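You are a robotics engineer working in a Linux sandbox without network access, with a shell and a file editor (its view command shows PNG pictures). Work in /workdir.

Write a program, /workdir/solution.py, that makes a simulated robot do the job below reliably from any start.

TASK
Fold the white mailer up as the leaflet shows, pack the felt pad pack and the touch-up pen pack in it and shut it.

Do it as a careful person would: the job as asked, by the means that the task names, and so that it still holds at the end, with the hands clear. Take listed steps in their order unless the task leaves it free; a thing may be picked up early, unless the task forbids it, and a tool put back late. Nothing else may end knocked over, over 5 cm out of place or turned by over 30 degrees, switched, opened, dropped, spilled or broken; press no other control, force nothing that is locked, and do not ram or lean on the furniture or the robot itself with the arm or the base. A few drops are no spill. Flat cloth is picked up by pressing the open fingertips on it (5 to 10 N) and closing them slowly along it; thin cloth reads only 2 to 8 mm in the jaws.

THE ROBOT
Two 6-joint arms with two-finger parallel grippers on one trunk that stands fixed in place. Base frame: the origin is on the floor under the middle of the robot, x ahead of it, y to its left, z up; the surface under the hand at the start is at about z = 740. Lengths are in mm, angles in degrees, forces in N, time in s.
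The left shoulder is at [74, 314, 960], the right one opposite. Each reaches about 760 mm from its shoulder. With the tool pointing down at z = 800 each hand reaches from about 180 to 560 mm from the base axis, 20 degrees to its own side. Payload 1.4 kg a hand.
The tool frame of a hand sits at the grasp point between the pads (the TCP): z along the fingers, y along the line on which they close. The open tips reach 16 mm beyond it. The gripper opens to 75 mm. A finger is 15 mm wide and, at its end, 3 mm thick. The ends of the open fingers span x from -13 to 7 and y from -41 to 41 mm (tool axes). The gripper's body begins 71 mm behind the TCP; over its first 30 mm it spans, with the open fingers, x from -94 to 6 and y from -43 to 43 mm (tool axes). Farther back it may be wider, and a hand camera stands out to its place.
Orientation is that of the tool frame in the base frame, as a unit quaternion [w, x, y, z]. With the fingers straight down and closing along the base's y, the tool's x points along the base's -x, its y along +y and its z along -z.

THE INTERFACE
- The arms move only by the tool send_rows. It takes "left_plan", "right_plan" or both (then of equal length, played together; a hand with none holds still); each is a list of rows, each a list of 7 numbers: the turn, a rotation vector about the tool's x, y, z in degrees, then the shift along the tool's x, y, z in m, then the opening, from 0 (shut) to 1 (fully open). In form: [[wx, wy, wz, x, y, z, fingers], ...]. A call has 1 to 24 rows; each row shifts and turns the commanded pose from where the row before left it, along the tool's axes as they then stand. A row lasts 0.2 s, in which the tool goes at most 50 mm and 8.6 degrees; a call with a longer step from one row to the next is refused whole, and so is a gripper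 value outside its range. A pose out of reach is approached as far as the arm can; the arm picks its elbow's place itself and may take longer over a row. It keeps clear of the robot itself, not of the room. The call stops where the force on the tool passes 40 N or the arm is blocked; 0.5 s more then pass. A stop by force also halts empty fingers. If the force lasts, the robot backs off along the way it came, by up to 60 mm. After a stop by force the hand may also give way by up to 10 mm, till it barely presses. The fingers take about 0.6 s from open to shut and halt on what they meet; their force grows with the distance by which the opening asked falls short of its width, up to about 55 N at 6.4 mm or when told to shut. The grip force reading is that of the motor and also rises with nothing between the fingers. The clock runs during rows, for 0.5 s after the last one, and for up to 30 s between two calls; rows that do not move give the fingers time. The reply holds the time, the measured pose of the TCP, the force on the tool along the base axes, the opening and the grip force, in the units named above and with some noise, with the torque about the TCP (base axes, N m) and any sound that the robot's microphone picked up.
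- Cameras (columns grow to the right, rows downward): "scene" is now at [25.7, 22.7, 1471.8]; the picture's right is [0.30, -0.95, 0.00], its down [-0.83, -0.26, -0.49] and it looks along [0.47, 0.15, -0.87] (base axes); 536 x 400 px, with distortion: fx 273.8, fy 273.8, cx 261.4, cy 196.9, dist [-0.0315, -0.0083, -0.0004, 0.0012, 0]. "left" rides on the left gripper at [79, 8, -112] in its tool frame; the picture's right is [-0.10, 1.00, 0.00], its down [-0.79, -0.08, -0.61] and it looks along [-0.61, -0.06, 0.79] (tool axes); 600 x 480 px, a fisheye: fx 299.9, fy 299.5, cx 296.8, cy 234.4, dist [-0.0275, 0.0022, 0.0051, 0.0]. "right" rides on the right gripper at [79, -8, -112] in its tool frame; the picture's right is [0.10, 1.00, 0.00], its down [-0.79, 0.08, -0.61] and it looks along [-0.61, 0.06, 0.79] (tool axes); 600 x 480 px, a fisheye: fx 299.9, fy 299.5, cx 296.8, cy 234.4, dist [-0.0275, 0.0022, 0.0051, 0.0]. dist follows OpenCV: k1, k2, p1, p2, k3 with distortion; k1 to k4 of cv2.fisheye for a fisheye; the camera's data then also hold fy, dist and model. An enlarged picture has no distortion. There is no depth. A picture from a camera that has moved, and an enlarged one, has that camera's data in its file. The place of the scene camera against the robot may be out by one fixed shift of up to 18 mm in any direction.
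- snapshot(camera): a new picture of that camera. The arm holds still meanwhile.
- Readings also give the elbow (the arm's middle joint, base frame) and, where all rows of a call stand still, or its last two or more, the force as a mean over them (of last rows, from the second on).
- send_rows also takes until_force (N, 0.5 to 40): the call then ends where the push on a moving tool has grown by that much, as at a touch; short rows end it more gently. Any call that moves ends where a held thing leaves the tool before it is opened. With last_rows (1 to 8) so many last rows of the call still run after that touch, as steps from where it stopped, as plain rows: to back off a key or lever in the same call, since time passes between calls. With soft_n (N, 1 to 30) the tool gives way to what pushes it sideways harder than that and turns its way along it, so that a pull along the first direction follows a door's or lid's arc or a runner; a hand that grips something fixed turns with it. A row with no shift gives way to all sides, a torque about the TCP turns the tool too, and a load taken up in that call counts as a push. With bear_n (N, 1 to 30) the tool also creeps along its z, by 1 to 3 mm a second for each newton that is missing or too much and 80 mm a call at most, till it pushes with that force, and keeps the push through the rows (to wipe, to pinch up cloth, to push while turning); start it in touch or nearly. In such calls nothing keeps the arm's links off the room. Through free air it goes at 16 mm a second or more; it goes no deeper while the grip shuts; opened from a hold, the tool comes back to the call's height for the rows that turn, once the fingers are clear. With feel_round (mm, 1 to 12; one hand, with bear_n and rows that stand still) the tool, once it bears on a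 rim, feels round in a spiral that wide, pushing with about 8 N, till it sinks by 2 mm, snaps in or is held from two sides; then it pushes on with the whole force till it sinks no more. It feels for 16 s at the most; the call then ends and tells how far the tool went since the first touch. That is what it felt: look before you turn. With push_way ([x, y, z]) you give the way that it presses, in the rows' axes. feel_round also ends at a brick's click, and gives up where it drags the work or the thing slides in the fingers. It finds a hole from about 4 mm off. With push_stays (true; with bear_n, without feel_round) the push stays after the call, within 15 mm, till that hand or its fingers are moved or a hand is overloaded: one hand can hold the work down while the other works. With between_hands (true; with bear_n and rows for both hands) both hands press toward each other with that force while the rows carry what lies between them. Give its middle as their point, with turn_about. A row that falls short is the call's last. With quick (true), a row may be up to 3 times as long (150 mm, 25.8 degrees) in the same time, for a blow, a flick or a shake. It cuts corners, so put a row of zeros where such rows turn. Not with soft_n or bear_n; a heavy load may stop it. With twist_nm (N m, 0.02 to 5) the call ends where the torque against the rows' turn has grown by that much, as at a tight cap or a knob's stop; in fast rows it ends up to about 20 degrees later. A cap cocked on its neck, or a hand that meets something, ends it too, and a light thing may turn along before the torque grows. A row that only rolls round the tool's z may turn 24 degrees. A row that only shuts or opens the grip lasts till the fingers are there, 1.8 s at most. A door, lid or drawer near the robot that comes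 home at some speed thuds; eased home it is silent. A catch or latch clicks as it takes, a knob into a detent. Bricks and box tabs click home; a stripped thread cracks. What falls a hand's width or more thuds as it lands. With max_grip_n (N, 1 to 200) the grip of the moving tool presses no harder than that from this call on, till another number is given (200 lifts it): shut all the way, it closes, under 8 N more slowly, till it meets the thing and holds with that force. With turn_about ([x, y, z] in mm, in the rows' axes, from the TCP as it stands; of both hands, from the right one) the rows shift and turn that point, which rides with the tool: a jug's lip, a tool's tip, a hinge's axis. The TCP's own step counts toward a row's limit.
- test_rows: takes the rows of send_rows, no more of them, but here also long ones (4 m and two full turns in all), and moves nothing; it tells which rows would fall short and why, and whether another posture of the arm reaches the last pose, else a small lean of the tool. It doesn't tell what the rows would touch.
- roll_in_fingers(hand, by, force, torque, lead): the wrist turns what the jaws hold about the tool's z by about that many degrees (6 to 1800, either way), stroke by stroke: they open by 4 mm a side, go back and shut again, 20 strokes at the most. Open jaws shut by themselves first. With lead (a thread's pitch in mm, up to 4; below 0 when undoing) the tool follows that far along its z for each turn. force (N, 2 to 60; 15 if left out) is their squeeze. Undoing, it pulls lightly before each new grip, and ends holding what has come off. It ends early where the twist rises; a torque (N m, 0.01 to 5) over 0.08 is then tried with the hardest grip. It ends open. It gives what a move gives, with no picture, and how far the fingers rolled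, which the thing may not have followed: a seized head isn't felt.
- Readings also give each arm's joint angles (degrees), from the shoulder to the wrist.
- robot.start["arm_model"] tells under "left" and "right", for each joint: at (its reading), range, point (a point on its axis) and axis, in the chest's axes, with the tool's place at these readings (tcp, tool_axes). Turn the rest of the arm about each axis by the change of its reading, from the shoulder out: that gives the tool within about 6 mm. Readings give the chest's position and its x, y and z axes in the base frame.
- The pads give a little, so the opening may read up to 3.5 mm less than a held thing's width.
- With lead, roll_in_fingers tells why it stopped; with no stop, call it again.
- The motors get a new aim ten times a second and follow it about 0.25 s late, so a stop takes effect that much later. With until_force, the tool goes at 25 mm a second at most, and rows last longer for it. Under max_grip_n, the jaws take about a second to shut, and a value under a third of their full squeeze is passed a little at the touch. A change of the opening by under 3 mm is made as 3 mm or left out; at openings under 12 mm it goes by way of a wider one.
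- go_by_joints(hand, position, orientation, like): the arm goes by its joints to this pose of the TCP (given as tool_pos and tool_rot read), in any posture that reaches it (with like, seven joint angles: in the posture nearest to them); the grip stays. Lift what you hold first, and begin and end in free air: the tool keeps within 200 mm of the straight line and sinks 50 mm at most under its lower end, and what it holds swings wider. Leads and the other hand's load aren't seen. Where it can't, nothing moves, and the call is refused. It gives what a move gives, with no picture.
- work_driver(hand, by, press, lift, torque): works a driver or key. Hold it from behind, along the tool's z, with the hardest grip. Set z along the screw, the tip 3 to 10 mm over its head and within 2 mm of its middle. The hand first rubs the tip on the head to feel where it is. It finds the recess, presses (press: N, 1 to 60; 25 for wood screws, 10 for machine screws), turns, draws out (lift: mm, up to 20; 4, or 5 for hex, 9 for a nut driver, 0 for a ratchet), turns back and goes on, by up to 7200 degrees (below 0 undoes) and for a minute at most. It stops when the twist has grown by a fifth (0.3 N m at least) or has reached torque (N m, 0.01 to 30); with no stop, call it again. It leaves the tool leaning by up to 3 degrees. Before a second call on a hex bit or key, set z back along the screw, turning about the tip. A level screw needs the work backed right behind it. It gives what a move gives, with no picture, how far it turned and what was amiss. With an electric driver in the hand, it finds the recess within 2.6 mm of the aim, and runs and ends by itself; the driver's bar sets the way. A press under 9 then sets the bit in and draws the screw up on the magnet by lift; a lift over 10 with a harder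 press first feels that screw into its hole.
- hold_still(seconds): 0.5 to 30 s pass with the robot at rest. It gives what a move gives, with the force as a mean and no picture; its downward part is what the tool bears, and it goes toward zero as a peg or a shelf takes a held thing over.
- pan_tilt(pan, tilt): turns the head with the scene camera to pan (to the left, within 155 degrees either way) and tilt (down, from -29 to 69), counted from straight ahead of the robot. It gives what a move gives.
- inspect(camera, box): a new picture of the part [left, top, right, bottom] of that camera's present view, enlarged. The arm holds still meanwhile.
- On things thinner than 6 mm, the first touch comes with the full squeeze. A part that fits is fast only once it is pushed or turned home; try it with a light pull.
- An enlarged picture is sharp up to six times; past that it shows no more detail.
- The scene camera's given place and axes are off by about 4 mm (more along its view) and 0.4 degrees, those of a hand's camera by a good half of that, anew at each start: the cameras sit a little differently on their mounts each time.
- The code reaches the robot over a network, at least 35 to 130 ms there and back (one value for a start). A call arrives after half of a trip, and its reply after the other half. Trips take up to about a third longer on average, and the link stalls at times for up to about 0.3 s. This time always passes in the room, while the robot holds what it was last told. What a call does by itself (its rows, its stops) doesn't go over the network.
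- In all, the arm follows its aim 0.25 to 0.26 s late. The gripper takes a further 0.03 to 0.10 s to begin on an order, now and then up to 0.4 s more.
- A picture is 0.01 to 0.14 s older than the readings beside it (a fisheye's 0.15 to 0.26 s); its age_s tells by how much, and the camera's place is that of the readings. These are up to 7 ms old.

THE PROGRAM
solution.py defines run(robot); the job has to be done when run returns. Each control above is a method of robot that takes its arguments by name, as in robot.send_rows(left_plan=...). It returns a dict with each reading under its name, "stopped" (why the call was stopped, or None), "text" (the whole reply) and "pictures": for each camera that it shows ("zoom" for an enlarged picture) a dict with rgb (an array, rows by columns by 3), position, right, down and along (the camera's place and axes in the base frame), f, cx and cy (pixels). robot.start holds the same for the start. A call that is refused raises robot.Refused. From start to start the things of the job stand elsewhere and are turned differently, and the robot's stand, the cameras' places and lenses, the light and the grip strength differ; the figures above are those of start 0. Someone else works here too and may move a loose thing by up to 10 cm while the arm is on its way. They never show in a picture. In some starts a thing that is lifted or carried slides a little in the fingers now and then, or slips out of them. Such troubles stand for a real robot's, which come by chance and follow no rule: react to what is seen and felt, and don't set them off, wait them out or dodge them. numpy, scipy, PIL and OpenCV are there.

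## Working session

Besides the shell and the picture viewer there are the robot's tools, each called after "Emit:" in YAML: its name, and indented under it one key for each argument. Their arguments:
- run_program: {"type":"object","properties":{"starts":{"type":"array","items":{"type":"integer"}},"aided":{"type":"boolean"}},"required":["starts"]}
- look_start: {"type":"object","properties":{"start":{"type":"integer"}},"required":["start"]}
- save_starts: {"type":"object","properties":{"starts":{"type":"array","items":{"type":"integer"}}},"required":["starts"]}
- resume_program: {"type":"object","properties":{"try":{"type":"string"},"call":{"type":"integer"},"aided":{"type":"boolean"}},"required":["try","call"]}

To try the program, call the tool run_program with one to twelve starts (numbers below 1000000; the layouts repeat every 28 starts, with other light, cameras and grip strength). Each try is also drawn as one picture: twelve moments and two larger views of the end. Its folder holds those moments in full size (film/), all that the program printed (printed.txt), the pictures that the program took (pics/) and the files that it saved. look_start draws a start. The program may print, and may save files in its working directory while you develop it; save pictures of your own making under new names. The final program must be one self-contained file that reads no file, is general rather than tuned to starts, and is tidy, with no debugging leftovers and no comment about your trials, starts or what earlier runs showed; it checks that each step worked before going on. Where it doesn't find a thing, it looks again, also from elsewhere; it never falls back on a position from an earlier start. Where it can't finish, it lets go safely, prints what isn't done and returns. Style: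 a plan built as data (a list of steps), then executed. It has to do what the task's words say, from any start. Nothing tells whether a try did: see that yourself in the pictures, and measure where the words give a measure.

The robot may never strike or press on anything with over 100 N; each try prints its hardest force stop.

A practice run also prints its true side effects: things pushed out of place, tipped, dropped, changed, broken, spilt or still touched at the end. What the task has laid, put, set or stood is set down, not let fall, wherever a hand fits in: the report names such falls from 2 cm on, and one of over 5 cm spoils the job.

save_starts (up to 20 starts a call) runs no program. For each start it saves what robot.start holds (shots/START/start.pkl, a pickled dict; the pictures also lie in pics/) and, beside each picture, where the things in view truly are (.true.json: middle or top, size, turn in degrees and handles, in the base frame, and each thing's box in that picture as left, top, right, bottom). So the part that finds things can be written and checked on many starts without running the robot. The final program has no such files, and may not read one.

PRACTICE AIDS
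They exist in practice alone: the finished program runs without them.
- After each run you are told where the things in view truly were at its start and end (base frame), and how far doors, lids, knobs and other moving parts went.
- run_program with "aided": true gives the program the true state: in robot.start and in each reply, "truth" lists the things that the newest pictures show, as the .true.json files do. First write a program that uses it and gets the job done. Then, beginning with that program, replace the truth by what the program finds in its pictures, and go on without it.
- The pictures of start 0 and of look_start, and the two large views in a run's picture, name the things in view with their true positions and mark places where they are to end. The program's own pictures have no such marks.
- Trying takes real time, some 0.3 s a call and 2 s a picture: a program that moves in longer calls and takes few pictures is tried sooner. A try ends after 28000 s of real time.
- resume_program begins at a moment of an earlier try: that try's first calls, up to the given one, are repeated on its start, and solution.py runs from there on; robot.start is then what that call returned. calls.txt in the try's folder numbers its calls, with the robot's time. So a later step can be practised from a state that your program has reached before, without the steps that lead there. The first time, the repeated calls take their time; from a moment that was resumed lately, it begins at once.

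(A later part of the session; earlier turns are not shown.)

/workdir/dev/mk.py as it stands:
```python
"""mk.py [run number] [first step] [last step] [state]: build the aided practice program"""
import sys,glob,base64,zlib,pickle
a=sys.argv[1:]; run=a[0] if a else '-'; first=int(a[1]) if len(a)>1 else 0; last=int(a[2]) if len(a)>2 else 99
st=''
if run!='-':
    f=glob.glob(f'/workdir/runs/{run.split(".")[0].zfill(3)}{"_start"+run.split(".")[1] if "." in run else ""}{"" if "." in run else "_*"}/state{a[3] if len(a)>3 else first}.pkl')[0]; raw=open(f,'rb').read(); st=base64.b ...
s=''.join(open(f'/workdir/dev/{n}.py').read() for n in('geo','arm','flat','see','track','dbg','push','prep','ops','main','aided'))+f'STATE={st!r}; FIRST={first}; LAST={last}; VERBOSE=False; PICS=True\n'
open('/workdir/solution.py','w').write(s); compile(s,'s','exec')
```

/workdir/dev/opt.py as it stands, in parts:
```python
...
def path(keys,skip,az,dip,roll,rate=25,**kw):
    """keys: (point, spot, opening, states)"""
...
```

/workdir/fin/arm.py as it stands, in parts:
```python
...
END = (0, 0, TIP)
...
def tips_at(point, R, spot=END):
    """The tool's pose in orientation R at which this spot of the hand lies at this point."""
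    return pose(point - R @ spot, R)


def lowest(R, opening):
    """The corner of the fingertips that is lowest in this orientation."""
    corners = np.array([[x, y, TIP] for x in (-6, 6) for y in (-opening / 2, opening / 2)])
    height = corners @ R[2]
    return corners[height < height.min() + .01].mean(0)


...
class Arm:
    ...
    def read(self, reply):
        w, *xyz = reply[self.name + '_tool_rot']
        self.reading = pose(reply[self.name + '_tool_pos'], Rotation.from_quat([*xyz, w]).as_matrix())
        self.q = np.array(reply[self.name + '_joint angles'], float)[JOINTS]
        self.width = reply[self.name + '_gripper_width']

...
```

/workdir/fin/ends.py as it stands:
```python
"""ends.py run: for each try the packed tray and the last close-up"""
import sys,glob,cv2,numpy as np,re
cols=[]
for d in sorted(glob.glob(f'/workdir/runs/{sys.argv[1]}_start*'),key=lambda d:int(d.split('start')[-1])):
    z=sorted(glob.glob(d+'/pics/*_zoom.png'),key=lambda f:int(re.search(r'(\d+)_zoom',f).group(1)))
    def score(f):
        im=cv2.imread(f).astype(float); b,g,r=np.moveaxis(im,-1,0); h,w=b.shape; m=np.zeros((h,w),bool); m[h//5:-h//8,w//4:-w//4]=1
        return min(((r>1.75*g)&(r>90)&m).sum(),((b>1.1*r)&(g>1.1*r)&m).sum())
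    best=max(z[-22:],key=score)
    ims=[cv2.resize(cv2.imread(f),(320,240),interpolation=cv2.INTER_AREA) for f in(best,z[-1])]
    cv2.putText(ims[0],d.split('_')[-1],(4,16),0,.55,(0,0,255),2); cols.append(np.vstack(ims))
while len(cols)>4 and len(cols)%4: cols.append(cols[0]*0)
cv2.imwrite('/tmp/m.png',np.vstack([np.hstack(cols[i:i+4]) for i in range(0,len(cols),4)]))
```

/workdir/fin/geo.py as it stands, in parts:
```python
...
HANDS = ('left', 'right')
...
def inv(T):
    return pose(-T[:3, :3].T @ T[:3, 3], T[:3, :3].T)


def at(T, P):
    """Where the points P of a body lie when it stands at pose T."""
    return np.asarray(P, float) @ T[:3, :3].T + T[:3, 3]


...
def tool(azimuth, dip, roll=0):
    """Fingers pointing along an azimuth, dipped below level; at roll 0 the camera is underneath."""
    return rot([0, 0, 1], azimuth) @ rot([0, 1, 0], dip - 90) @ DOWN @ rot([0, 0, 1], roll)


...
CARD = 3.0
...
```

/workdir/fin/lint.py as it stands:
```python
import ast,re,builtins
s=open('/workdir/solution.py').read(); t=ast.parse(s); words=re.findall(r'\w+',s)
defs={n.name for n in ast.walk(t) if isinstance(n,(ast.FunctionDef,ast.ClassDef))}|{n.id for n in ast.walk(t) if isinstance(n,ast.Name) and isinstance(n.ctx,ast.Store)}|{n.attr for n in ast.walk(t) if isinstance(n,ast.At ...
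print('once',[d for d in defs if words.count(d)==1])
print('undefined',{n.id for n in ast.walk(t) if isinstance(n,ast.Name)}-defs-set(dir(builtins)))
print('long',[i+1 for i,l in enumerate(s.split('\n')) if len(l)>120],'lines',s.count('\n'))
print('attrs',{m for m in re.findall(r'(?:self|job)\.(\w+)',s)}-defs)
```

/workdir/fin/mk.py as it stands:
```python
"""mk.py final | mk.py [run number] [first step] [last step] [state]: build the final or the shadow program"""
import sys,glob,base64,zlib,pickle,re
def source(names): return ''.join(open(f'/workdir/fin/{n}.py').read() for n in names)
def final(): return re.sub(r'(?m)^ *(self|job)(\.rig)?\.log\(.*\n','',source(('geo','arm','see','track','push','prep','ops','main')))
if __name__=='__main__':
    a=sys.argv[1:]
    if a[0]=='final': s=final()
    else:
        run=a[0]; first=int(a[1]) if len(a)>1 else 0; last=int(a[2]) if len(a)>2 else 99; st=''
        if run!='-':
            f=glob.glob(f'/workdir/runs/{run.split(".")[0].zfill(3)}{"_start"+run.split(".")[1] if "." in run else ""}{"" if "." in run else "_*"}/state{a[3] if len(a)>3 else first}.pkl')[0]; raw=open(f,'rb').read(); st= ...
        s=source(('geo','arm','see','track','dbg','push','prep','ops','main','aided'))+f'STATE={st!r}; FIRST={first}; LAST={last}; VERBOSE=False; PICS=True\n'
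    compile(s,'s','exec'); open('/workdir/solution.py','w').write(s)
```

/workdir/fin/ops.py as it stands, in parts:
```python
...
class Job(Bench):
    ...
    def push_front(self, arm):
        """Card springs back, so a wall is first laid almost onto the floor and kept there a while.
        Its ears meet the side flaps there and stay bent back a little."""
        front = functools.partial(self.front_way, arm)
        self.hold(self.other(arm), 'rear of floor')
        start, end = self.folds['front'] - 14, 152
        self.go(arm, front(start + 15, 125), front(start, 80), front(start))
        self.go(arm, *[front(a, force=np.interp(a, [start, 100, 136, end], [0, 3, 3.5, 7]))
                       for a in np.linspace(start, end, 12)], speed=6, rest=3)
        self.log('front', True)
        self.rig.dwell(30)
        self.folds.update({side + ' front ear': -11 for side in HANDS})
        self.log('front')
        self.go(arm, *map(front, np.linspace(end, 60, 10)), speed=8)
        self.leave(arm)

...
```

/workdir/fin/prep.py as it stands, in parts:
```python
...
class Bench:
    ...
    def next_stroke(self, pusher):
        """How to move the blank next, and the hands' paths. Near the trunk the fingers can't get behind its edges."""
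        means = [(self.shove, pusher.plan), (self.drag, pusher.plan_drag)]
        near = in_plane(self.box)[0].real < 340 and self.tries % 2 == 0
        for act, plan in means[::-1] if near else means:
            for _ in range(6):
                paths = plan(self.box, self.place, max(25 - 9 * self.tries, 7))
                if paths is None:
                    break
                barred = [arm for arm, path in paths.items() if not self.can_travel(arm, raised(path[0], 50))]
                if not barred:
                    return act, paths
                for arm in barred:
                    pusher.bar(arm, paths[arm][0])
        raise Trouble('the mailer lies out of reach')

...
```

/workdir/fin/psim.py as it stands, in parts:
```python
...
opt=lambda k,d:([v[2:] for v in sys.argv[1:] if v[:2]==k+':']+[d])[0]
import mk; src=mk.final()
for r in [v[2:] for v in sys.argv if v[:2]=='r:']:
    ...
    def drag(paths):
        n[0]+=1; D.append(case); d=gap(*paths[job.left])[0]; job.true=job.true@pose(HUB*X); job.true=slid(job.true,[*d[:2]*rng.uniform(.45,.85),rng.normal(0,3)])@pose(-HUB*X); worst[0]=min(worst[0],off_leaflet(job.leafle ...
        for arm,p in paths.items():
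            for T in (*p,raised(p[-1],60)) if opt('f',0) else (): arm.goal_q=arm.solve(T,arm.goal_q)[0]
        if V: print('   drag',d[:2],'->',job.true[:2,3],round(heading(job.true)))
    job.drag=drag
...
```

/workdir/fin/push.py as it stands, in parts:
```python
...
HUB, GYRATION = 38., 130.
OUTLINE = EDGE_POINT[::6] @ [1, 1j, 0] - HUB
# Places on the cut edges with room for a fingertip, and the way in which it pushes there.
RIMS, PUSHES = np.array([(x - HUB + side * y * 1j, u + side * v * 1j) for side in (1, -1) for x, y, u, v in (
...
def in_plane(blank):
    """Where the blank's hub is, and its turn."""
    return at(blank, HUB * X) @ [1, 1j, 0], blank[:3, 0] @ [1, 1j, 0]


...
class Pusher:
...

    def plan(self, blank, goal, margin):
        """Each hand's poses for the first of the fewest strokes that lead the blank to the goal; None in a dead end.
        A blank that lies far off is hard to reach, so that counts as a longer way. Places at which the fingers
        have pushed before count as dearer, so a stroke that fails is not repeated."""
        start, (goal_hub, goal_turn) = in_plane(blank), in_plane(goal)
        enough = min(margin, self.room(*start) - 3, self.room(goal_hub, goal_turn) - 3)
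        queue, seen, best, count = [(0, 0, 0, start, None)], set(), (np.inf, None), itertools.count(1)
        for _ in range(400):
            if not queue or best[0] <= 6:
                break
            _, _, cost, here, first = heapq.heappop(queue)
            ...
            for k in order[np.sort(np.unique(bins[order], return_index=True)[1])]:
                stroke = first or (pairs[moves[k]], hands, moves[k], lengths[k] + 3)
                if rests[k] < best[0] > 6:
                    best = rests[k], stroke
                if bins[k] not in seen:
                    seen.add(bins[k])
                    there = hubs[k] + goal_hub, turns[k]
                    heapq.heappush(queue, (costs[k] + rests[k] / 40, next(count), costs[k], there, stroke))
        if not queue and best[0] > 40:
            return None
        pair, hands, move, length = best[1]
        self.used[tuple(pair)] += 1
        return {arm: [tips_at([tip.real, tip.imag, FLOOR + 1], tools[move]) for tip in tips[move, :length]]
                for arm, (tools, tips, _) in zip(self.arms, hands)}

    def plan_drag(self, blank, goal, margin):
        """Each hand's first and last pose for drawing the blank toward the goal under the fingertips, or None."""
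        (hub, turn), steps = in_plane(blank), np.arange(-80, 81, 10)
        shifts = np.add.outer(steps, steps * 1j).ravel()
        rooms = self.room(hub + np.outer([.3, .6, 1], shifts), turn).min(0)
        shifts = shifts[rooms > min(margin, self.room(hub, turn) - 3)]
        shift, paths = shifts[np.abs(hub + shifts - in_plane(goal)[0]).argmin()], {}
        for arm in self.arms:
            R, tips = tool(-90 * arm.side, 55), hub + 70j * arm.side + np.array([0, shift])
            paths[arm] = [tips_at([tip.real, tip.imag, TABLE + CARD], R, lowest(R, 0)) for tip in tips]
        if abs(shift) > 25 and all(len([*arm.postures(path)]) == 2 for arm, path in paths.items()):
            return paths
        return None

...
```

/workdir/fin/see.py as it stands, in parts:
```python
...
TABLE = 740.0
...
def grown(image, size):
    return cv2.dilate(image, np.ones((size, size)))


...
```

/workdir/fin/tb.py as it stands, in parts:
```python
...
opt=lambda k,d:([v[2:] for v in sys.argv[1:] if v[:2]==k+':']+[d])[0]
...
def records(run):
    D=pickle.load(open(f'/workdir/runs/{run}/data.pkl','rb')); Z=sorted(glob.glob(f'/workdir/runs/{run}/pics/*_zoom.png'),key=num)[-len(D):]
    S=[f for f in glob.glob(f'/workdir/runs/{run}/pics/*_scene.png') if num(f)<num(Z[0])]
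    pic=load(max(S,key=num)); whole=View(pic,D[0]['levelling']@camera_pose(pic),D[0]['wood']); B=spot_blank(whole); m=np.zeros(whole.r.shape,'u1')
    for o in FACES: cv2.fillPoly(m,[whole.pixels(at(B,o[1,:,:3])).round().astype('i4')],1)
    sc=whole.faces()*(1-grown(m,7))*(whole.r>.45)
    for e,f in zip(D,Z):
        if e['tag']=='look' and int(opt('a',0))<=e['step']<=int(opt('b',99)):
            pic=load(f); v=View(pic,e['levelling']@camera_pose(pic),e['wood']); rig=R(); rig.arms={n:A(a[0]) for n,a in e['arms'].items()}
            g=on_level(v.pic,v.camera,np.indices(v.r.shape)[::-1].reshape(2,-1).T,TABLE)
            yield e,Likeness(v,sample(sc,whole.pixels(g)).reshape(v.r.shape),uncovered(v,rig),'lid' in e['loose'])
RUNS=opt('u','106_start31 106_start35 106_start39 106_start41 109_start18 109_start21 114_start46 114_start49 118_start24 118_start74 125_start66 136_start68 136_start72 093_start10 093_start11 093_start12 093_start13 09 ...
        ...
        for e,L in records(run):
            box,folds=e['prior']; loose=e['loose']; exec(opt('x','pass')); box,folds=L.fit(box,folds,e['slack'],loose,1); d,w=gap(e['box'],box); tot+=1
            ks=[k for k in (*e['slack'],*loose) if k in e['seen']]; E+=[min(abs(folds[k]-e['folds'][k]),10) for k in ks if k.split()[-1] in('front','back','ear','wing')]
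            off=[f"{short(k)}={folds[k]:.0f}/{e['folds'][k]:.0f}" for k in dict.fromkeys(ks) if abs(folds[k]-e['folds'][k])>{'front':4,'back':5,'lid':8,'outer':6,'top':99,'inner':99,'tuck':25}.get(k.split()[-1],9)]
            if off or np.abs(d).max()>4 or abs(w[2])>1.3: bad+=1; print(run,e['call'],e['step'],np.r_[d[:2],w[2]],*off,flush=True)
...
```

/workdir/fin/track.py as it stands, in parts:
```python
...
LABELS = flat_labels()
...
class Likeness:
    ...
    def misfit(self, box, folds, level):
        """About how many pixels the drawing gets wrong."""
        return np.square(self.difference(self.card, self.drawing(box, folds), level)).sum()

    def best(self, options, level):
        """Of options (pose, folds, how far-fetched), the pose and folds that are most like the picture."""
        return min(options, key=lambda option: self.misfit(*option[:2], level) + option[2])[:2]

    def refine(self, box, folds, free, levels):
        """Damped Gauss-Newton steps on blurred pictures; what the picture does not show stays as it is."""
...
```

View /tmp/m.png

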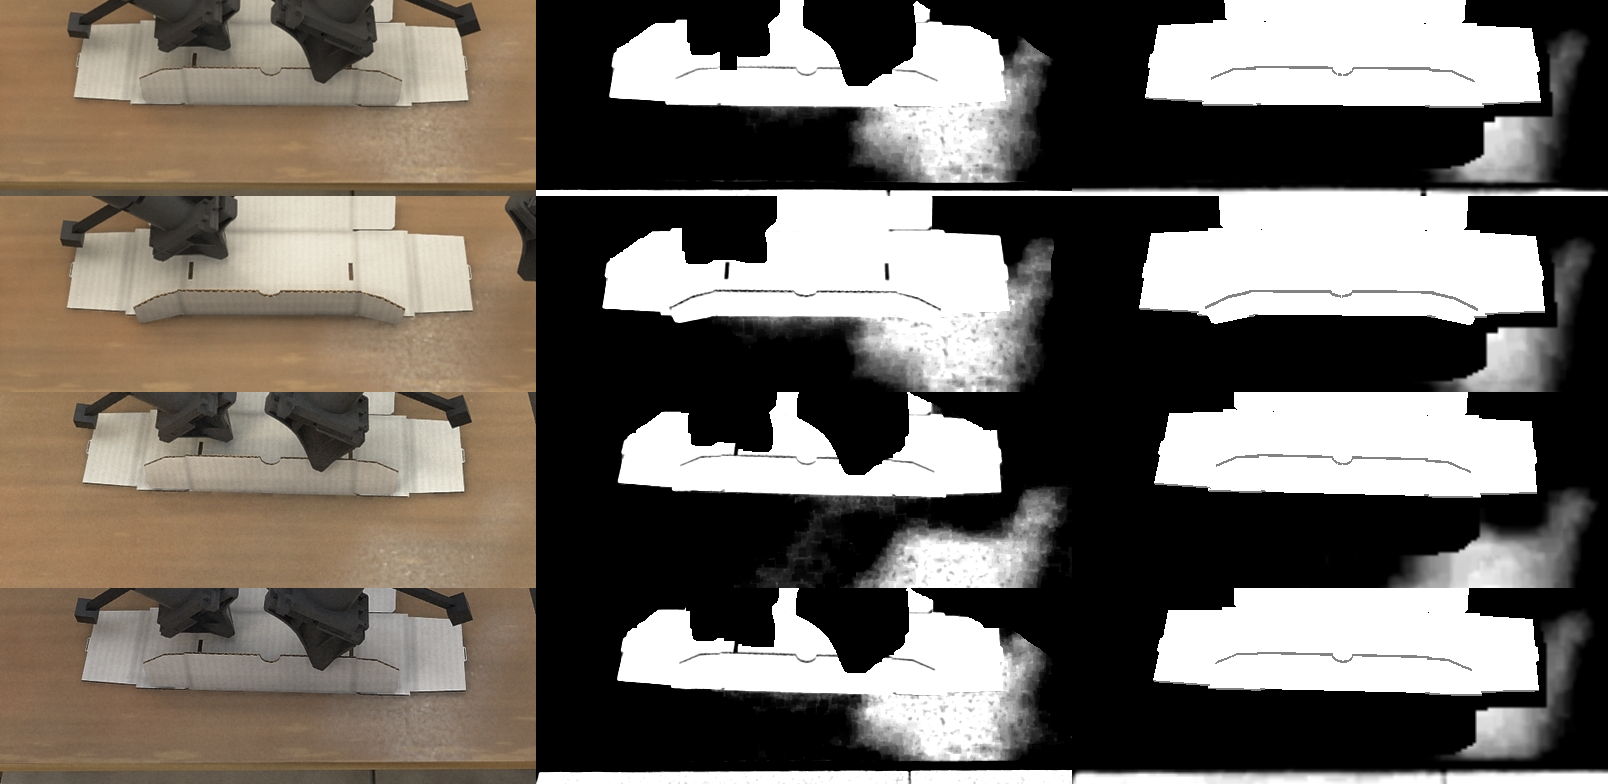

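```bash
cd /workdir/fin; export OMP_NUM_THREADS=1 OPENBLAS_NUM_THREADS=1; tail -n 7 /tmp/tb90.txt; echo; tail -n 5 /tmp/tb130.txt; pgrep -f tb.py | wc -l
python - <<'EOF'
import sys; sys.path.insert(0,'/tmp'); from ef import sub
sub('ops',"self.folds.update({side + ' front ear': -11 for side in HANDS})","self.folds.update({'front': 87, 'left front ear': -11, 'right front ear': -11})")
s=open('tb.py').read()
s=s.replace("    for e,f in zip(D,Z):","""    if opt('i',0):
        seen=((1-grown(m,7))*(whole.r>.45)).astype('f4'); g=lambda a:cv2.GaussianBlur(a.astype('f4'),(0,0),float(opt('i',0))); sc=np.where(seen>0,sc,g(sc*seen)/(g(seen)+.02))
    for e,f in zip(D,Z):""").replace("exec(opt('x','pass')); box","exec(opt('x','pass'))\n            if list(loose)==['front'] and e['folds']['left front ear']<-5 and folds['left front ear']>-8: folds={**folds,'front':87,'left front ear':-11,'right front ear':-11}\n            box")
open('tb.py','w').write(s)
EOF
cat > /tmp/mg.py <<'EOF'
import sys; sys.path.insert(0,'/workdir/fin'); sys.argv+=['a:7','b:11']
import tb; from tb import *
for run in RUNS:
    o=[]
    for e,L in records(run):
        if not 75<e['folds']['front']<95 or len(o)>=2: continue
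        f={**e['prior'][1],**e['folds']}; K=['front','left front ear','right front ear','back']; a=L.refine(e['box'],f,K,(2,1,1)); b=L.refine(a[0],{**a[1],'front':62},K,(2,1,1))
        o.append((round(L.misfit(*b,1)-L.misfit(*a,1)),round(min(L.misfit(a[0],{**a[1],'front':t},2) for t in(62,65))-L.misfit(*a,2))))
    print(run[-2:],*o,end=' | ',flush=True)
print()
EOF
python /tmp/mg.py > /tmp/a.txt & python /tmp/mg.py i:7 > /tmp/b.txt; wait; cat /tmp/a.txt /tmp/b.txt
```

```text
106_start39 511 27 [-0.4 -0.5  0.3] tuck=96/125
106_start39 515 27 [-1.  -1.1  0.3] lid=87/70 tuck=140/115
106_start41 517 27 [-0.8 -0.7  0.1] lid=65/49
106_start41 519 27 [-1.   0.3  0.6] lid=83/70
109_start21 197 8 [-0.2  0.3 -0.2] rbe=-12/-0
114_start49 177 8 [-0.4 -0.7  0.1] front=58/104
114_start49 209 10 [-0.5  1.  -0.3] rbe=-12/-0

114_start49 177 8 [ 0.4 -0.2 -0.2] front=62/104
114_start49 192 9 [ 0.3 -0.2 -0.1] front=62/88
114_start49 209 10 [-0.1  0.9 -0.3] rbe=-12/-0
118_start24 633 29 [-1.3 -0.3 -0.4] lid=81/73
125_start66 210 8 [-0.4 -0.5 -0. ] front=61/103
2
31 (98, 116) (122, 149) | 35 (59, 21) (59, 44) | 39 (107, 79) (123, 107) | 41 (53, 25) (61, 53) | 18 (95, 55) (69, 68) | 21 (31, 3) (77, 50) | 46 (65, 45) (90, 74) | 49 (18, 8) (60, 56) | 24 (26, 13) (89, 53) | 74 (85, 75) (120, 102) | 66 (42, 28) (67, 49) | 68 (78, 111) (107, 138) | 72 (77, 108) (96, 127) | 10 (124, 100) (134, 117) | 11 (58, 44) (80, 69) | 12 (42, 45) (68, 63) | 13 (34, 11) (82, 51) | t7 (61, 31) (90, 81) | t8 (40, 62) (59, 57) | t9 (29, 6) (53, 38) | 
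31 (97, 116) (123, 148) | 35 (69, 38) (61, 42) | 39 (107, 85) (121, 109) | 41 (59, 29) (78, 53) | 18 (69, 52) (97, 88) | 21 (34, 19) (85, 60) | 46 (67, 65) (108, 83) | 49 (23, 18) (55, 67) | 24 (31, 32) (67, 60) | 74 (91, 81) (122, 95) | 66 (45, 31) (59, 40) | 68 (78, 99) (109, 129) | 72 (89, 109) (99, 124) | 10 (121, 99) (123, 118) | 11 (55, 49) (89, 69) | 12 (42, 44) (73, 57) | 13 (46, 23) (82, 56) | t7 (60, 47) (92, 86) | t8 (40, 58) (58, 61) | t9 (27, 16) (64, 40) | 
```

```bash
cd /workdir/fin; export OMP_NUM_THREADS=1 OPENBLAS_NUM_THREADS=1; pkill -f "093_start13 092_start8$"; time timeout 500 python psim.py 0 60 t:3; tail -n 4 /tmp/tb130.txt
```

```text
0:3 1:4 2:5 3:4 4:5d 5:3 6:2 7:5 8:3 9:3 10:6 11:1 12:4 13:3 14:15 15:7 16:5 17:3 18:4 19:4 20:9 21:5 22:6 23:6 24:1 25:8d 26:2 27:6 28:7 29:6 30:3 31:3 32:6 33:3 34:4 35:5 36:5 37:1 38:4 39:3 40:6 41:3 42:8 43:5 44:72FdoeFdoeFdoe(leaf 8) 45:5 46:4 47:1 48:1 49:6 50:5 51:4 52:4 53:7 54:4 55:5 56:7 57:6 58:5 59:6 | mean 5.8
114_start49 209 10 [-0.1  0.9 -0.3] rbe=-12/-0
118_start24 633 29 [-1.3 -0.3 -0.4] lid=81/73
125_start66 210 8 [-0.4 -0.5 -0. ] front=61/103
125_start66 512 29 [-0.4 -1.2  0.5] lid=85/75
real	5m9.590s
user	5m0.948s
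sys	0m3.820s
```

```bash
cd /workdir/fin; export OMP_NUM_THREADS=1 OPENBLAS_NUM_THREADS=1; pkill -f tb.py; sed -i "s/^import mk; src=mk.final()/import mk; src=open(opt('o',0)).read() if opt('o',0) else mk.final()/" psim.py; P="r:        if not queue and=>        print(_, round(min(best[0],999)), end=' ');
        if not queue and"
(timeout 100 python psim.py 44 45 v:1 "$P" | head -14; timeout 100 python psim.py 14 15 v:1 "$P") > /tmp/a.txt 2>&1 &  (timeout 100 python psim.py 14 15 o:../old/final_g.py;  timeout 100 python psim.py 44 45 o:../old/final_g.py) > /tmp/b.txt; wait; cat /tmp/a.txt /tmp/b.txt
```

```text
[595. 110.] 78 place [434.  73.] edge 358 leaflet [655. -47.]
173 467    [265.  35.] [-77. 142.] 1 -> [595. 104.] 79
265 468    [228.  80.] [-52. 185.] 3 -> [597. 115.] 70
374 476    [141. 128.] [-51. 185.] 1 -> [597. 121.] 67
1198 476    [169. 134.] [-51. 185.] 1 -> [598. 125.] 64
1668 479    [ 53. 185.] [-112.  -30.] 1 -> [599. 124.] 67
1161 483    [198. 108.] [ 77. 142.] 1 -> [600. 119.] 68
173 484    [228.  79.] [-51. 185.] 1 -> [601. 122.] 64
309 482    [ 53. 185.] [-112.  -72.] 1 -> [601. 121.] 66
979 484    [ 77. 139.] [-51. 185.] 1 -> [603. 126.] 63
178 489    [ 30. 218.] [-50. 185.] 1 -> [604. 131.] 61
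193 492    [-53. 185.] [-112.   72.] 1 -> [605. 138.] 58
272 492    [198. 108.] [ 30. 219.] 1 -> [604. 131.] 59
1027 493    [ 54. 185.] [-77. 142.] 1 -> [607. 127.] 62
Exception ignored on flushing sys.stdout:
BrokenPipeError: [Errno 32] Broken pipe
[562. 162.] -143 place [434.  73.] edge 358 leaflet [655. -47.]
30 6    [ 142. -127.] [195. 107.] 7 -> [561. 141.] -121
47 152    [-115.  -72.] [228.  83.] 2 -> [554. 133.] -119
858 158    [ -53. -185.] [197. 107.] 6 -> [555. 179.] -110
2230 2    [-114.  -72.] [228.  83.] 13 -> [484. 111.] -115
183 6    [-115.  -72.] [ 50. 185.] 10 -> [453.  61.] -90
116 6    [-113.  -30.] [ 52. 185.] 6 -> [439.  81.] -71
87 3    [141. 129.] [ 196. -107.] 3 -> [442. 106.] -76
44 4    [-112.  -30.] [228. -80.] 4 -> [454. 104.] -64
12 6    [-77. 143.] [266.  35.] 5 -> [422. 118.] -54
50 5    [-77. 143.] [228. -78.] 1 -> [422. 117.] -51
7 1    [-49. 185.] [ 198. -108.] 1 -> [421. 121.] -53
14 3    [-77. 143.] [228. -78.] 9 -> [410. 106.] -21
4 4    [-77. 142.] [ 143. -125.] 1 -> [410. 101.] -18
3 4    [ 30. 218.] [ 144. -125.] 7 -> [427.  73.] 3
1 4    [143. 126.] [  30. -215.] 1 -> [431.  75.] 0
14:15 | mean 15.0
14:15 | mean 15.0
44:24Fdoe | mean 24.0
```

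```bash
cd /workdir/fin; export OMP_NUM_THREADS=1 OPENBLAS_NUM_THREADS=1; python - <<'EOF'
import sys; sys.path.insert(0,'/tmp'); from ef import sub
sub('push','''    def plan(self, blank, goal, margin):
        """Each hand's poses for the first of the fewest strokes that lead the blank to the goal; None in a dead end.
''','''    def plan(self, blank, goal, margin, tolerance=40):
        """Each hand's poses for the first of the fewest strokes that lead the blank to the goal, or None.
''')
sub('push','''        if not queue and best[0] > 40:
''','''        if best[0] > tolerance:
''')
sub('push','''        for arm in self.arms:
            R, tips = tool(-90 * arm.side, 55), hub + 70j * arm.side + np.array([0, shift])
            paths[arm] = [tips_at([tip.real, tip.imag, TABLE + CARD], R, lowest(R, 0)) for tip in tips]
''','''        for arm in self.arms:
            spots, wish = hub + turn * INSIDE, complex(min(hub.real, 480), hub.imag + 70 * arm.side)
            R = tool(-(90 if shift.real > -30 else 60) * arm.side, 55)
            paths[arm] = [tips_at([tip.real, tip.imag, TABLE + CARD], R, lowest(R, 0))
                          for tip in spots[np.abs(spots - wish).argmin()] + np.array([0, shift])]
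''')
sub('push','''# Places on the cut edges''','''INSIDE = np.argwhere(grown((LABELS < 0).astype('u1'), 31) == 0) @ [1, 1j] - (150 + 230j) - HUB
# Places on the cut edges''')
sub('prep','''        """How to move the blank next, and the hands' paths. Near the trunk the fingers can't get behind its edges."""
        means = [(self.shove, pusher.plan), (self.drag, pusher.plan_drag)]
        near = in_plane(self.box)[0].real < 340 and self.tries % 2 == 0
        for act, plan in means[::-1] if near else means:
''','''        """How to move the blank next, and the hands' paths. It is dragged where they can't get behind its edges."""
        shove, drag = (self.shove, pusher.plan), (self.drag, pusher.plan_drag)
        means = [] if self.tries % 2 else [drag, shove] if in_plane(self.box)[0].real < 340 else [shove, drag]
        for act, plan in *means, (self.shove, functools.partial(pusher.plan, tolerance=1000)):
''')
s=open('psim.py').read()
s=s.replace("if V: print('   drag',d[:2]","if V: print('   drag',*[at(inv(job.box)@p[0],END)[:2] for p in paths.values()],d[:2]")
open('psim.py','w').write(s)
EOF
(timeout 200 python psim.py 44 45 v:1 f:1| head -14; timeout 100 python psim.py 14 15 v:1 f:1; timeout 200 python psim.py 15 23 l:14 n:1 s:1 t:2) > /tmp/a.txt 2>&1 &  (timeout 300 python psim.py 0 14 s:1 t:2) > /tmp/b.txt 2>&1; wait; cat /tmp/a.txt /tmp/b.txt
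```

```text
[595. 110.] 78 place [434.  73.] edge 358 leaflet [655. -47.]
   drag [ 73. 119.] [-52. 107.] [-80. -10.] -> [531. 101.] 79
   [141. 129.] [-114.   72.] 11 -> [564. 148.] 52
   [142. 127.] [-49. 185.] 1 -> [565. 153.] 49
   [ 52. 185.] [ -77. -142.] 7 -> [515. 165.] 47
   [ 77. 141.] [ -49. -185.] 2 -> [529. 157.] 48
   [ 53. 185.] [ -77. -143.] 5 -> [499. 150.] 54
   [  54. -185.] [ -77. -143.] 4 -> [478. 147.] 43
   [228.  78.] [ -77. -143.] 7 -> [459. 174.] 20
   [169. 134.] [ -50. -185.] 9 -> [468. 140.] -1
   [-77. 140.] [  53. -185.] 5 -> [450. 106.] 1
   [-25. 214.] [  53. -185.] 4 -> [439.  79.] -1
44:11d | mean 11.0
routes [ 0 17  4  1]
[562. 162.] -143 place [434.  73.] edge 358 leaflet [655. -47.]
   [ 142. -127.] [195. 107.] 7 -> [561. 141.] -121
   drag [ 12. -85.] [125. -17.] [-70. -20.] -> [518. 128.] -124
   [ -53. -185.] [197. 107.] 4 -> [520. 154.] -116
   [-115.  -72.] [228.  83.] 13 -> [460.  73.] -105
   [-114.  -30.] [ 51. 185.] 10 -> [436.  91.] -72
   [141. 129.] [ 196. -107.] 2 -> [438. 106.] -75
   [-111.  -30.] [228. -80.] 4 -> [448. 106.] -63
   [-77. 143.] [266.  35.] 5 -> [427. 134.] -58
   [-77. 143.] [228. -78.] 11 -> [430. 136.] -22
   [ 30. 218.] [ 143. -125.] 9 -> [438.  73.] -1
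14:10d | mean 10.0
routes [ 0 13  7]
15:11d 16:18d 17:15d 18:16d 19:17d 20:18d 21:11 22:13 | mean 14.9
0:3 1:9 2:9 3:5 4:8d 5:6 6:4 7:8 8:8 9:3 10:13(leaf -5) 11:3 12:8 13:3 | mean 6.4
```

```bash
cd /workdir; python fin/mk.py final; python fin/lint.py; cp solution.py old/final_h.py; python fin/ends.py 139
```

```text
once []
undefined set()
long [] lines 2105
attrs set()
```

View /tmp/m.png

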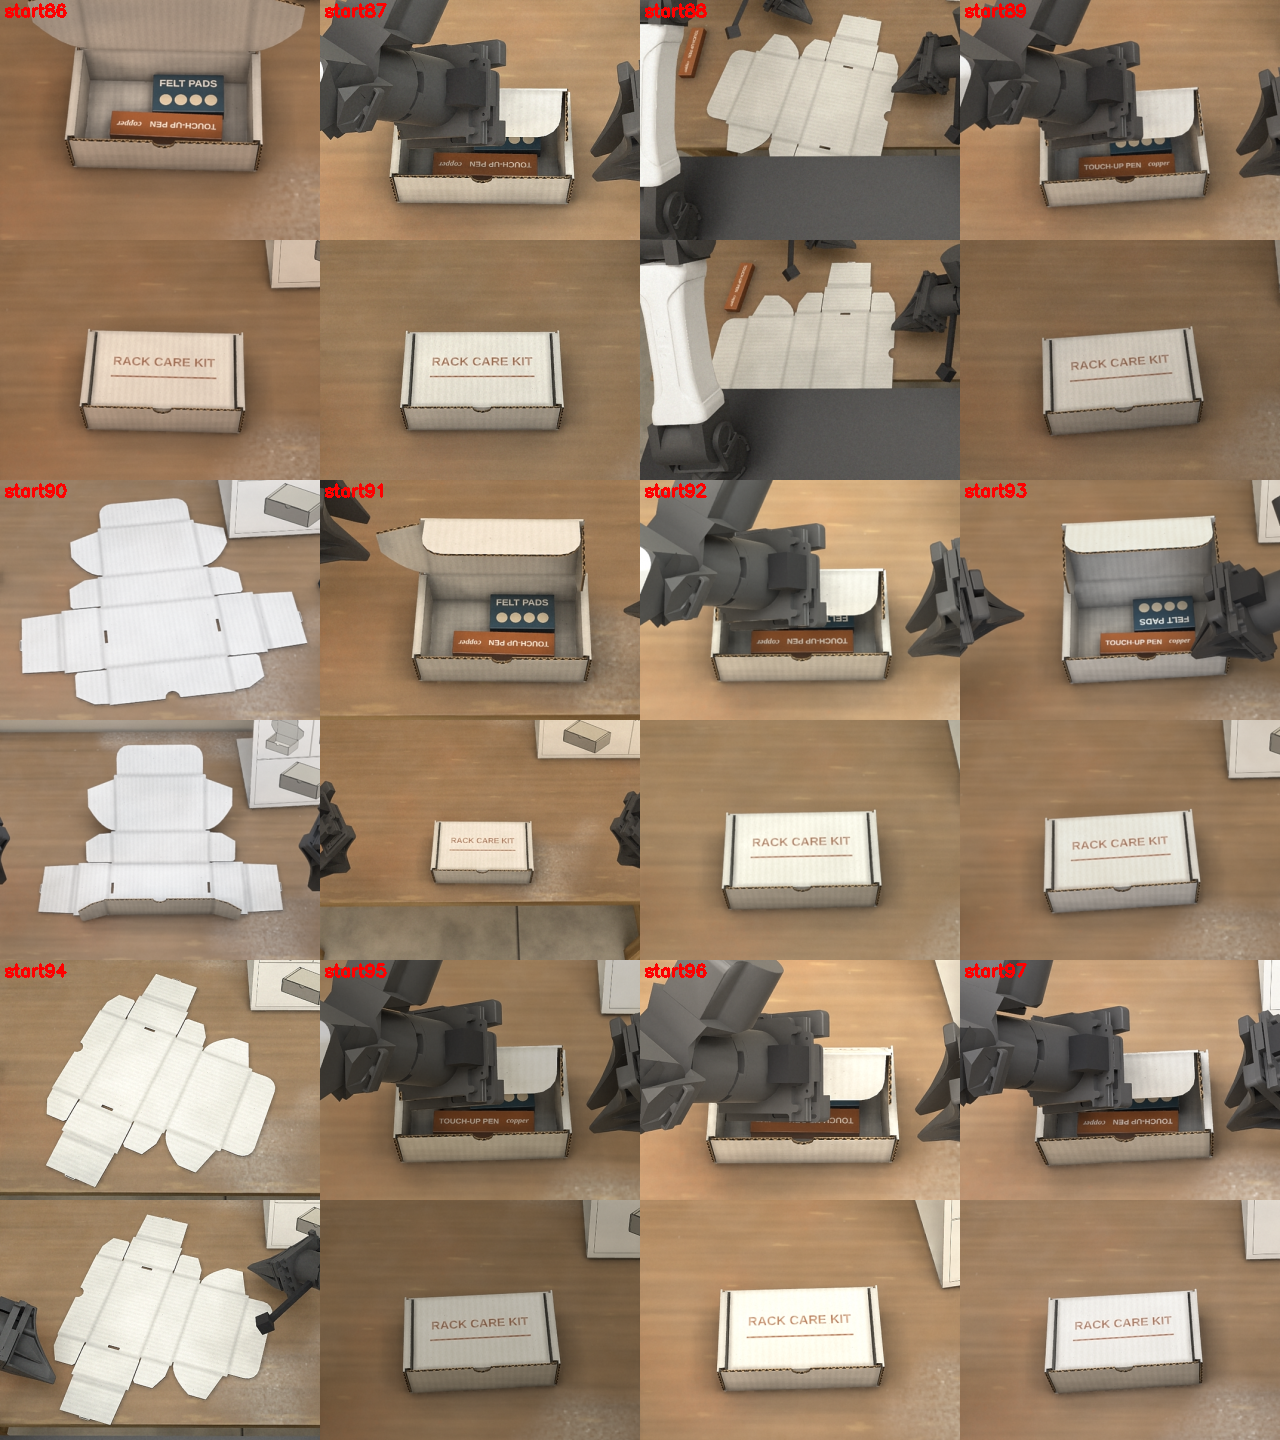

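Emit:
run_program:
  starts: [98,99,100,101,102,103,104,105,108,118,122,144]

```text
start 98: the program ran to its end; ended at 1180 s after 508 calls; force stops 0; side effects: none; picture: runs/141_start98/film.png
truly, at the start (base frame, mm): white mailer middle [464.0, 106.0, 741.0], turned -68.0 degrees; felt pad pack middle [418.0, -115.0, 748.0], turned -1.0 degrees; white mailer inside top [468.0, 107.0, 743.0], turned -68.0 degrees; touch-up pen pack middle [597.0, 374.0, 748.0], turned -51.0 degrees; white mailer left inner wall middle [394.0, 279.0, 741.0], turned to -0.0 degrees (shut 90.0, open 0.0); mailer leaflet middle [676.0, -365.0, 873.0], turned -97.0 degrees; white mailer left wall top middle [406.0, 249.0, 741.0], turned to -0.0 degrees (shut 90.0, open 0.0); white mailer left outer wall middle [418.0, 219.0, 741.0], turned to -0.0 degrees (shut 90.0, open 0.0); white mailer left front ear middle [349.0, 180.0, 741.0], turned to -0.0 degrees (shut 90.0, open 0.0)
truly, at the end (base frame, mm): white mailer middle [440.0, 7.0, 741.0], turned -91.0 degrees; touch-up pen pack middle [427.0, 7.0, 751.0], turned -93.0 degrees; white mailer left front ear middle [412.0, 98.0, 769.0], turned to 89.5 degrees (shut 90.0, open 0.0); white mailer left wall top middle [441.0, 97.0, 800.0], turned to 81.1 degrees (shut 90.0, open 0.0); white mailer left outer wall middle [441.0, 101.0, 771.0], turned to 89.6 degrees (shut 90.0, open 0.0); white mailer left inner wall middle [441.0, 94.0, 772.0], turned to 98.1 degrees (shut 90.0, open 0.0); white mailer left lid wing middle [442.0, 90.0, 776.0], turned to 89.0 degrees (shut 90.0, open 0.0); white mailer right wall top middle [440.0, -83.0, 800.0], turned to 81.0 degrees (shut 90.0, open 0.0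); white mailer right front ear middle [410.0, -83.0, 769.0], turned to 89.5 degrees (shut 90.0, open 0.0); white mailer right outer wall middle [440.0, -86.0, 771.0], turned to 89.6 degrees (shut 90.0, open 0.0); white mailer right inner wall middle [440.0, -79.0, 772.0], turned to 98.2 degrees (shut 90.0, open 0.0); white mailer right lid wing middle [441.0, -75.0, 776.0], turned to 89.0 degrees (shut 90.0, open 0.0); mailer leaflet middle [676.0, -365.0, 873.0], turned -97.0 degrees; white mailer right back ear middle [468.0, -83.0, 769.0], turned to 89.5 degrees (shut 90.0, open 0.0)
truly, parts that move: white mailer left inner wall turns from 90 (shut) to 0 (open) degrees: -0 at the start, -0 to 110.3 on the way, 98.1 at the end; white mailer left wall top turns from 90 (shut) to 0 (open) degrees: -0 at the start, -0 to 98.4 on the way, 81.1 at the end; white mailer left outer wall turns from 90 (shut) to 0 (open) degrees: -0 at the start, -0 to 90.4 on the way, 89.6 at the end; white mailer left front ear turns from 90 (shut) to 0 (open) degrees: -0 at the start, -25.7 to 172 on the way, 89.5 at the end; white mailer left back ear turns from 90 (shut) to 0 (open) degrees: 0 at the start, -28.9 to 168.3 on the way, 89.5 at the end; white mailer left lid wing turns from 90 (shut) to 0 (open) degrees: 0 at the start, -15.9 to 152.1 on the way, 89 at the end; white mailer front wall turns from 90 (shut) to 0 (open) degrees: 0 at the start, 0 to 145.5 on the way, 89.3 at the end; white mailer right front ear turns from 90 (shut) to 0 (open) degrees: -0 at the start, -25.7 to 172 on the way, 89.5 at the end
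lay the pen pack aside: the pen pack was moved, or the fingers missed it
The mailer is folded, packed and shut.

start 99: the program ran to its end; ended at 1255 s after 602 calls; force stops 0; side effects: none; picture: runs/141_start99/film.png
truly, at the start (base frame, mm): white mailer middle [522.0, -14.0, 741.0], turned 138.0 degrees; felt pad pack middle [466.0, -430.0, 748.0], turned -85.0 degrees; white mailer inside top [520.0, -17.0, 743.0], turned 138.0 degrees; touch-up pen pack middle [565.0, 219.0, 748.0], turned -56.0 degrees; white mailer tuck flap middle [365.0, -188.0, 741.0], turned to -0.0 degrees (shut 90.0, open 0.0); white mailer right inner wall middle [384.0, 111.0, 741.0], turned to -0.0 degrees (shut 90.0, open 0.0); white mailer right wall top middle [408.0, 90.0, 741.0], turned to -0.0 degrees (shut 90.0, open 0.0); white mailer right back ear middle [386.0, 3.0, 741.0], turned to 0.0 degrees (shut 90.0, open 0.0); white mailer right outer wall middle [432.0, 68.0, 741.0], turned to -0.0 degrees (shut 90.0, open 0.0); white mailer lid middle [415.0, -132.0, 741.0], turned to -0.0 degrees (shut 90.0, open 0.0); white mailer left lid wing middle [491.0, -202.0, 741.0], turned to 0.0 degrees (shut 90.0, open 0.0); white mailer right lid wing middle [339.0, -63.0, 741.0], turned to 0.0 degrees (shut 90.0, open 0.0); white mailer right front ear middle [492.0, 120.0, 741.0], turned to -0.0 degrees (shut 90.0, open 0.0); white mailer back wall middle [468.0, -74.0, 741.0], turned to -0.0 degrees (shut 90.0, open 0.0); white mailer left back ear middle [552.0, -148.0, 741.0], turned to 0.0 degrees (shut 90.0, open 0.0); white mailer front wall middle [576.0, 45.0, 741.0], turned to 0.0 degrees (shut 90.0, open 0.0)
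truly, at the end (base frame, mm): white mailer middle [456.0, 15.0, 741.0], turned -91.0 degrees; touch-up pen pack middle [442.0, 14.0, 751.0], turned -92.0 degrees; white mailer left front ear middle [428.0, 106.0, 769.0], turned to 89.4 degrees (shut 90.0, open 0.0); white mailer left wall top middle [458.0, 105.0, 800.0], turned to 86.2 degrees (shut 90.0, open 0.0); white mailer left outer wall middle [458.0, 109.0, 771.0], turned to 89.5 degrees (shut 90.0, open 0.0); white mailer left inner wall middle [457.0, 102.0, 772.0], turned to 93.0 degrees (shut 90.0, open 0.0); white mailer left lid wing middle [459.0, 98.0, 776.0], turned to 89.0 degrees (shut 90.0, open 0.0); white mailer right wall top middle [455.0, -75.0, 800.0], turned to 81.5 degrees (shut 90.0, open 0.0); mailer leaflet middle [674.0, -409.0, 873.0], turned -94.0 degrees; white mailer right front ear middle [426.0, -75.0, 769.0], turned to 89.4 degrees (shut 90.0, open 0.0); white mailer right outer wall middle [455.0, -78.0, 771.0], turned to 89.6 degrees (shut 90.0, open 0.0); white mailer right inner wall middle [455.0, -71.0, 772.0], turned to 97.7 degrees (shut 90.0, open 0.0); white mailer right lid wing middle [456.0, -67.0, 776.0], turned to 89.0 degrees (shut 90.0, open 0.0); white mailer right back ear middle [484.0, -75.0, 769.0], turned to 89.5 degrees (shut 90.0, open 0.0)
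truly, parts that move: white mailer tuck flap turns from 90 (shut) to 0 (open) degrees: -0 at the start, -0 to 144.5 on the way, 88.1 at the end; white mailer right inner wall turns from 90 (shut) to 0 (open) degrees: -0 at the start, -0 to 110.5 on the way, 97.7 at the end; white mailer right wall top turns from 90 (shut) to 0 (open) degrees: -0 at the start, -0.4 to 97.7 on the way, 81.5 at the end; white mailer right back ear turns from 90 (shut) to 0 (open) degrees: 0 at the start, -25.3 to 172 on the way, 89.5 at the end; white mailer right outer wall turns from 90 (shut) to 0 (open) degrees: -0 at the start, -0.7 to 90.6 on the way, 89.6 at the end; white mailer lid turns from 90 (shut) to 0 (open) degrees: -0 at the start, -3.2 to 91.5 on the way, 91.5 at the end; white mailer left lid wing turns from 90 (shut) to 0 (open) degrees: 0 at the start, -14.4 to 150.2 on the way, 89 at the end; white mailer right lid wing turns from 90 (shut) to 0 (open) degrees: 0 at the start, 0 to 147.1 on the way, 89 at the end
The mailer is folded, packed and shut.

start 100: the program ran to its end; ended at 1145 s after 513 calls; force stops 0; side effects: none; picture: runs/141_start100/film.png
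truly, at the start (base frame, mm): white mailer middle [320.0, 6.0, 741.0], turned -100.0 degrees; felt pad pack middle [406.0, -221.0, 748.0], turned 125.0 degrees; white mailer inside top [324.0, 5.0, 743.0], turned -100.0 degrees; touch-up pen pack middle [314.0, 294.0, 748.0], turned 91.0 degrees; white mailer right outer wall middle [298.0, -115.0, 741.0], turned to -0.0 degrees (shut 90.0, open 0.0); white mailer right wall top middle [293.0, -147.0, 741.0], turned to -0.0 degrees (shut 90.0, open 0.0); white mailer right back ear middle [378.0, -119.0, 741.0], turned to 0.0 degrees (shut 90.0, open 0.0); white mailer right inner wall middle [287.0, -178.0, 741.0], turned to -0.0 degrees (shut 90.0, open 0.0); white mailer right front ear middle [222.0, -91.0, 741.0], turned to -0.0 degrees (shut 90.0, open 0.0); white mailer back wall middle [399.0, -9.0, 741.0], turned to -0.0 degrees (shut 90.0, open 0.0); white mailer front wall middle [241.0, 20.0, 741.0], turned to 0.0 degrees (shut 90.0, open 0.0); white mailer right lid wing middle [459.0, -124.0, 741.0], turned to 0.0 degrees (shut 90.0, open 0.0); white mailer lid middle [477.0, -23.0, 741.0], turned to -0.0 degrees (shut 90.0, open 0.0); white mailer left front ear middle [262.0, 130.0, 741.0], turned to -0.0 degrees (shut 90.0, open 0.0); white mailer left outer wall middle [342.0, 126.0, 741.0], turned to -0.0 degrees (shut 90.0, open 0.0); white mailer left wall top middle [347.0, 158.0, 741.0], turned to -0.0 degrees (shut 90.0, open 0.0)
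truly, at the end (base frame, mm): white mailer middle [443.0, 6.0, 741.0], turned -89.0 degrees; touch-up pen pack middle [429.0, 6.0, 751.0], turned 89.0 degrees; mailer leaflet middle [632.0, -372.0, 873.0], turned -92.0 degrees; white mailer left front ear middle [413.0, 96.0, 769.0], turned to 89.5 degrees (shut 90.0, open 0.0); white mailer left wall top middle [442.0, 96.0, 800.0], turned to 80.4 degrees (shut 90.0, open 0.0); white mailer left outer wall middle [442.0, 100.0, 771.0], turned to 89.6 degrees (shut 90.0, open 0.0); white mailer left inner wall middle [442.0, 93.0, 772.0], turned to 98.7 degrees (shut 90.0, open 0.0); white mailer left lid wing middle [443.0, 89.0, 776.0], turned to 89.0 degrees (shut 90.0, open 0.0); white mailer right wall top middle [444.0, -84.0, 800.0], turned to 81.4 degrees (shut 90.0, open 0.0); white mailer right outer wall middle [444.0, -87.0, 771.0], turned to 89.6 degrees (shut 90.0, open 0.0); white mailer right inner wall middle [444.0, -80.0, 772.0], turned to 97.8 degrees (shut 90.0, open 0.0); white mailer right lid wing middle [445.0, -76.0, 776.0], turned to 89.0 degrees (shut 90.0, open 0.0); white mailer right back ear middle [472.0, -84.0, 769.0], turned to 89.5 degrees (shut 90.0, open 0.0)
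truly, parts that move: white mailer right outer wall turns from 90 (shut) to 0 (open) degrees: -0 at the start, -0.6 to 90.6 on the way, 89.6 at the end; white mailer right wall top turns from 90 (shut) to 0 (open) degrees: -0 at the start, -0.4 to 98.5 on the way, 81.4 at the end; white mailer right back ear turns from 90 (shut) to 0 (open) degrees: 0 at the start, -26.5 to 172 on the way, 89.5 at the end; white mailer right inner wall turns from 90 (shut) to 0 (open) degrees: -0 at the start, -0 to 111.2 on the way, 97.8 at the end; white mailer right front ear turns from 90 (shut) to 0 (open) degrees: -0 at the start, -22.6 to 172 on the way, 89.4 at the end; white mailer back wall turns from 90 (shut) to 0 (open) degrees: -0 at the start, -0 to 147.2 on the way, 91.2 at the end; white mailer front wall turns from 90 (shut) to 0 (open) degrees: 0 at the start, 0 to 144.4 on the way, 89.2 at the end; white mailer right lid wing turns from 90 (shut) to 0 (open) degrees: 0 at the start, 0 to 149.5 on the way, 89 at the end
The mailer is folded, packed and shut.

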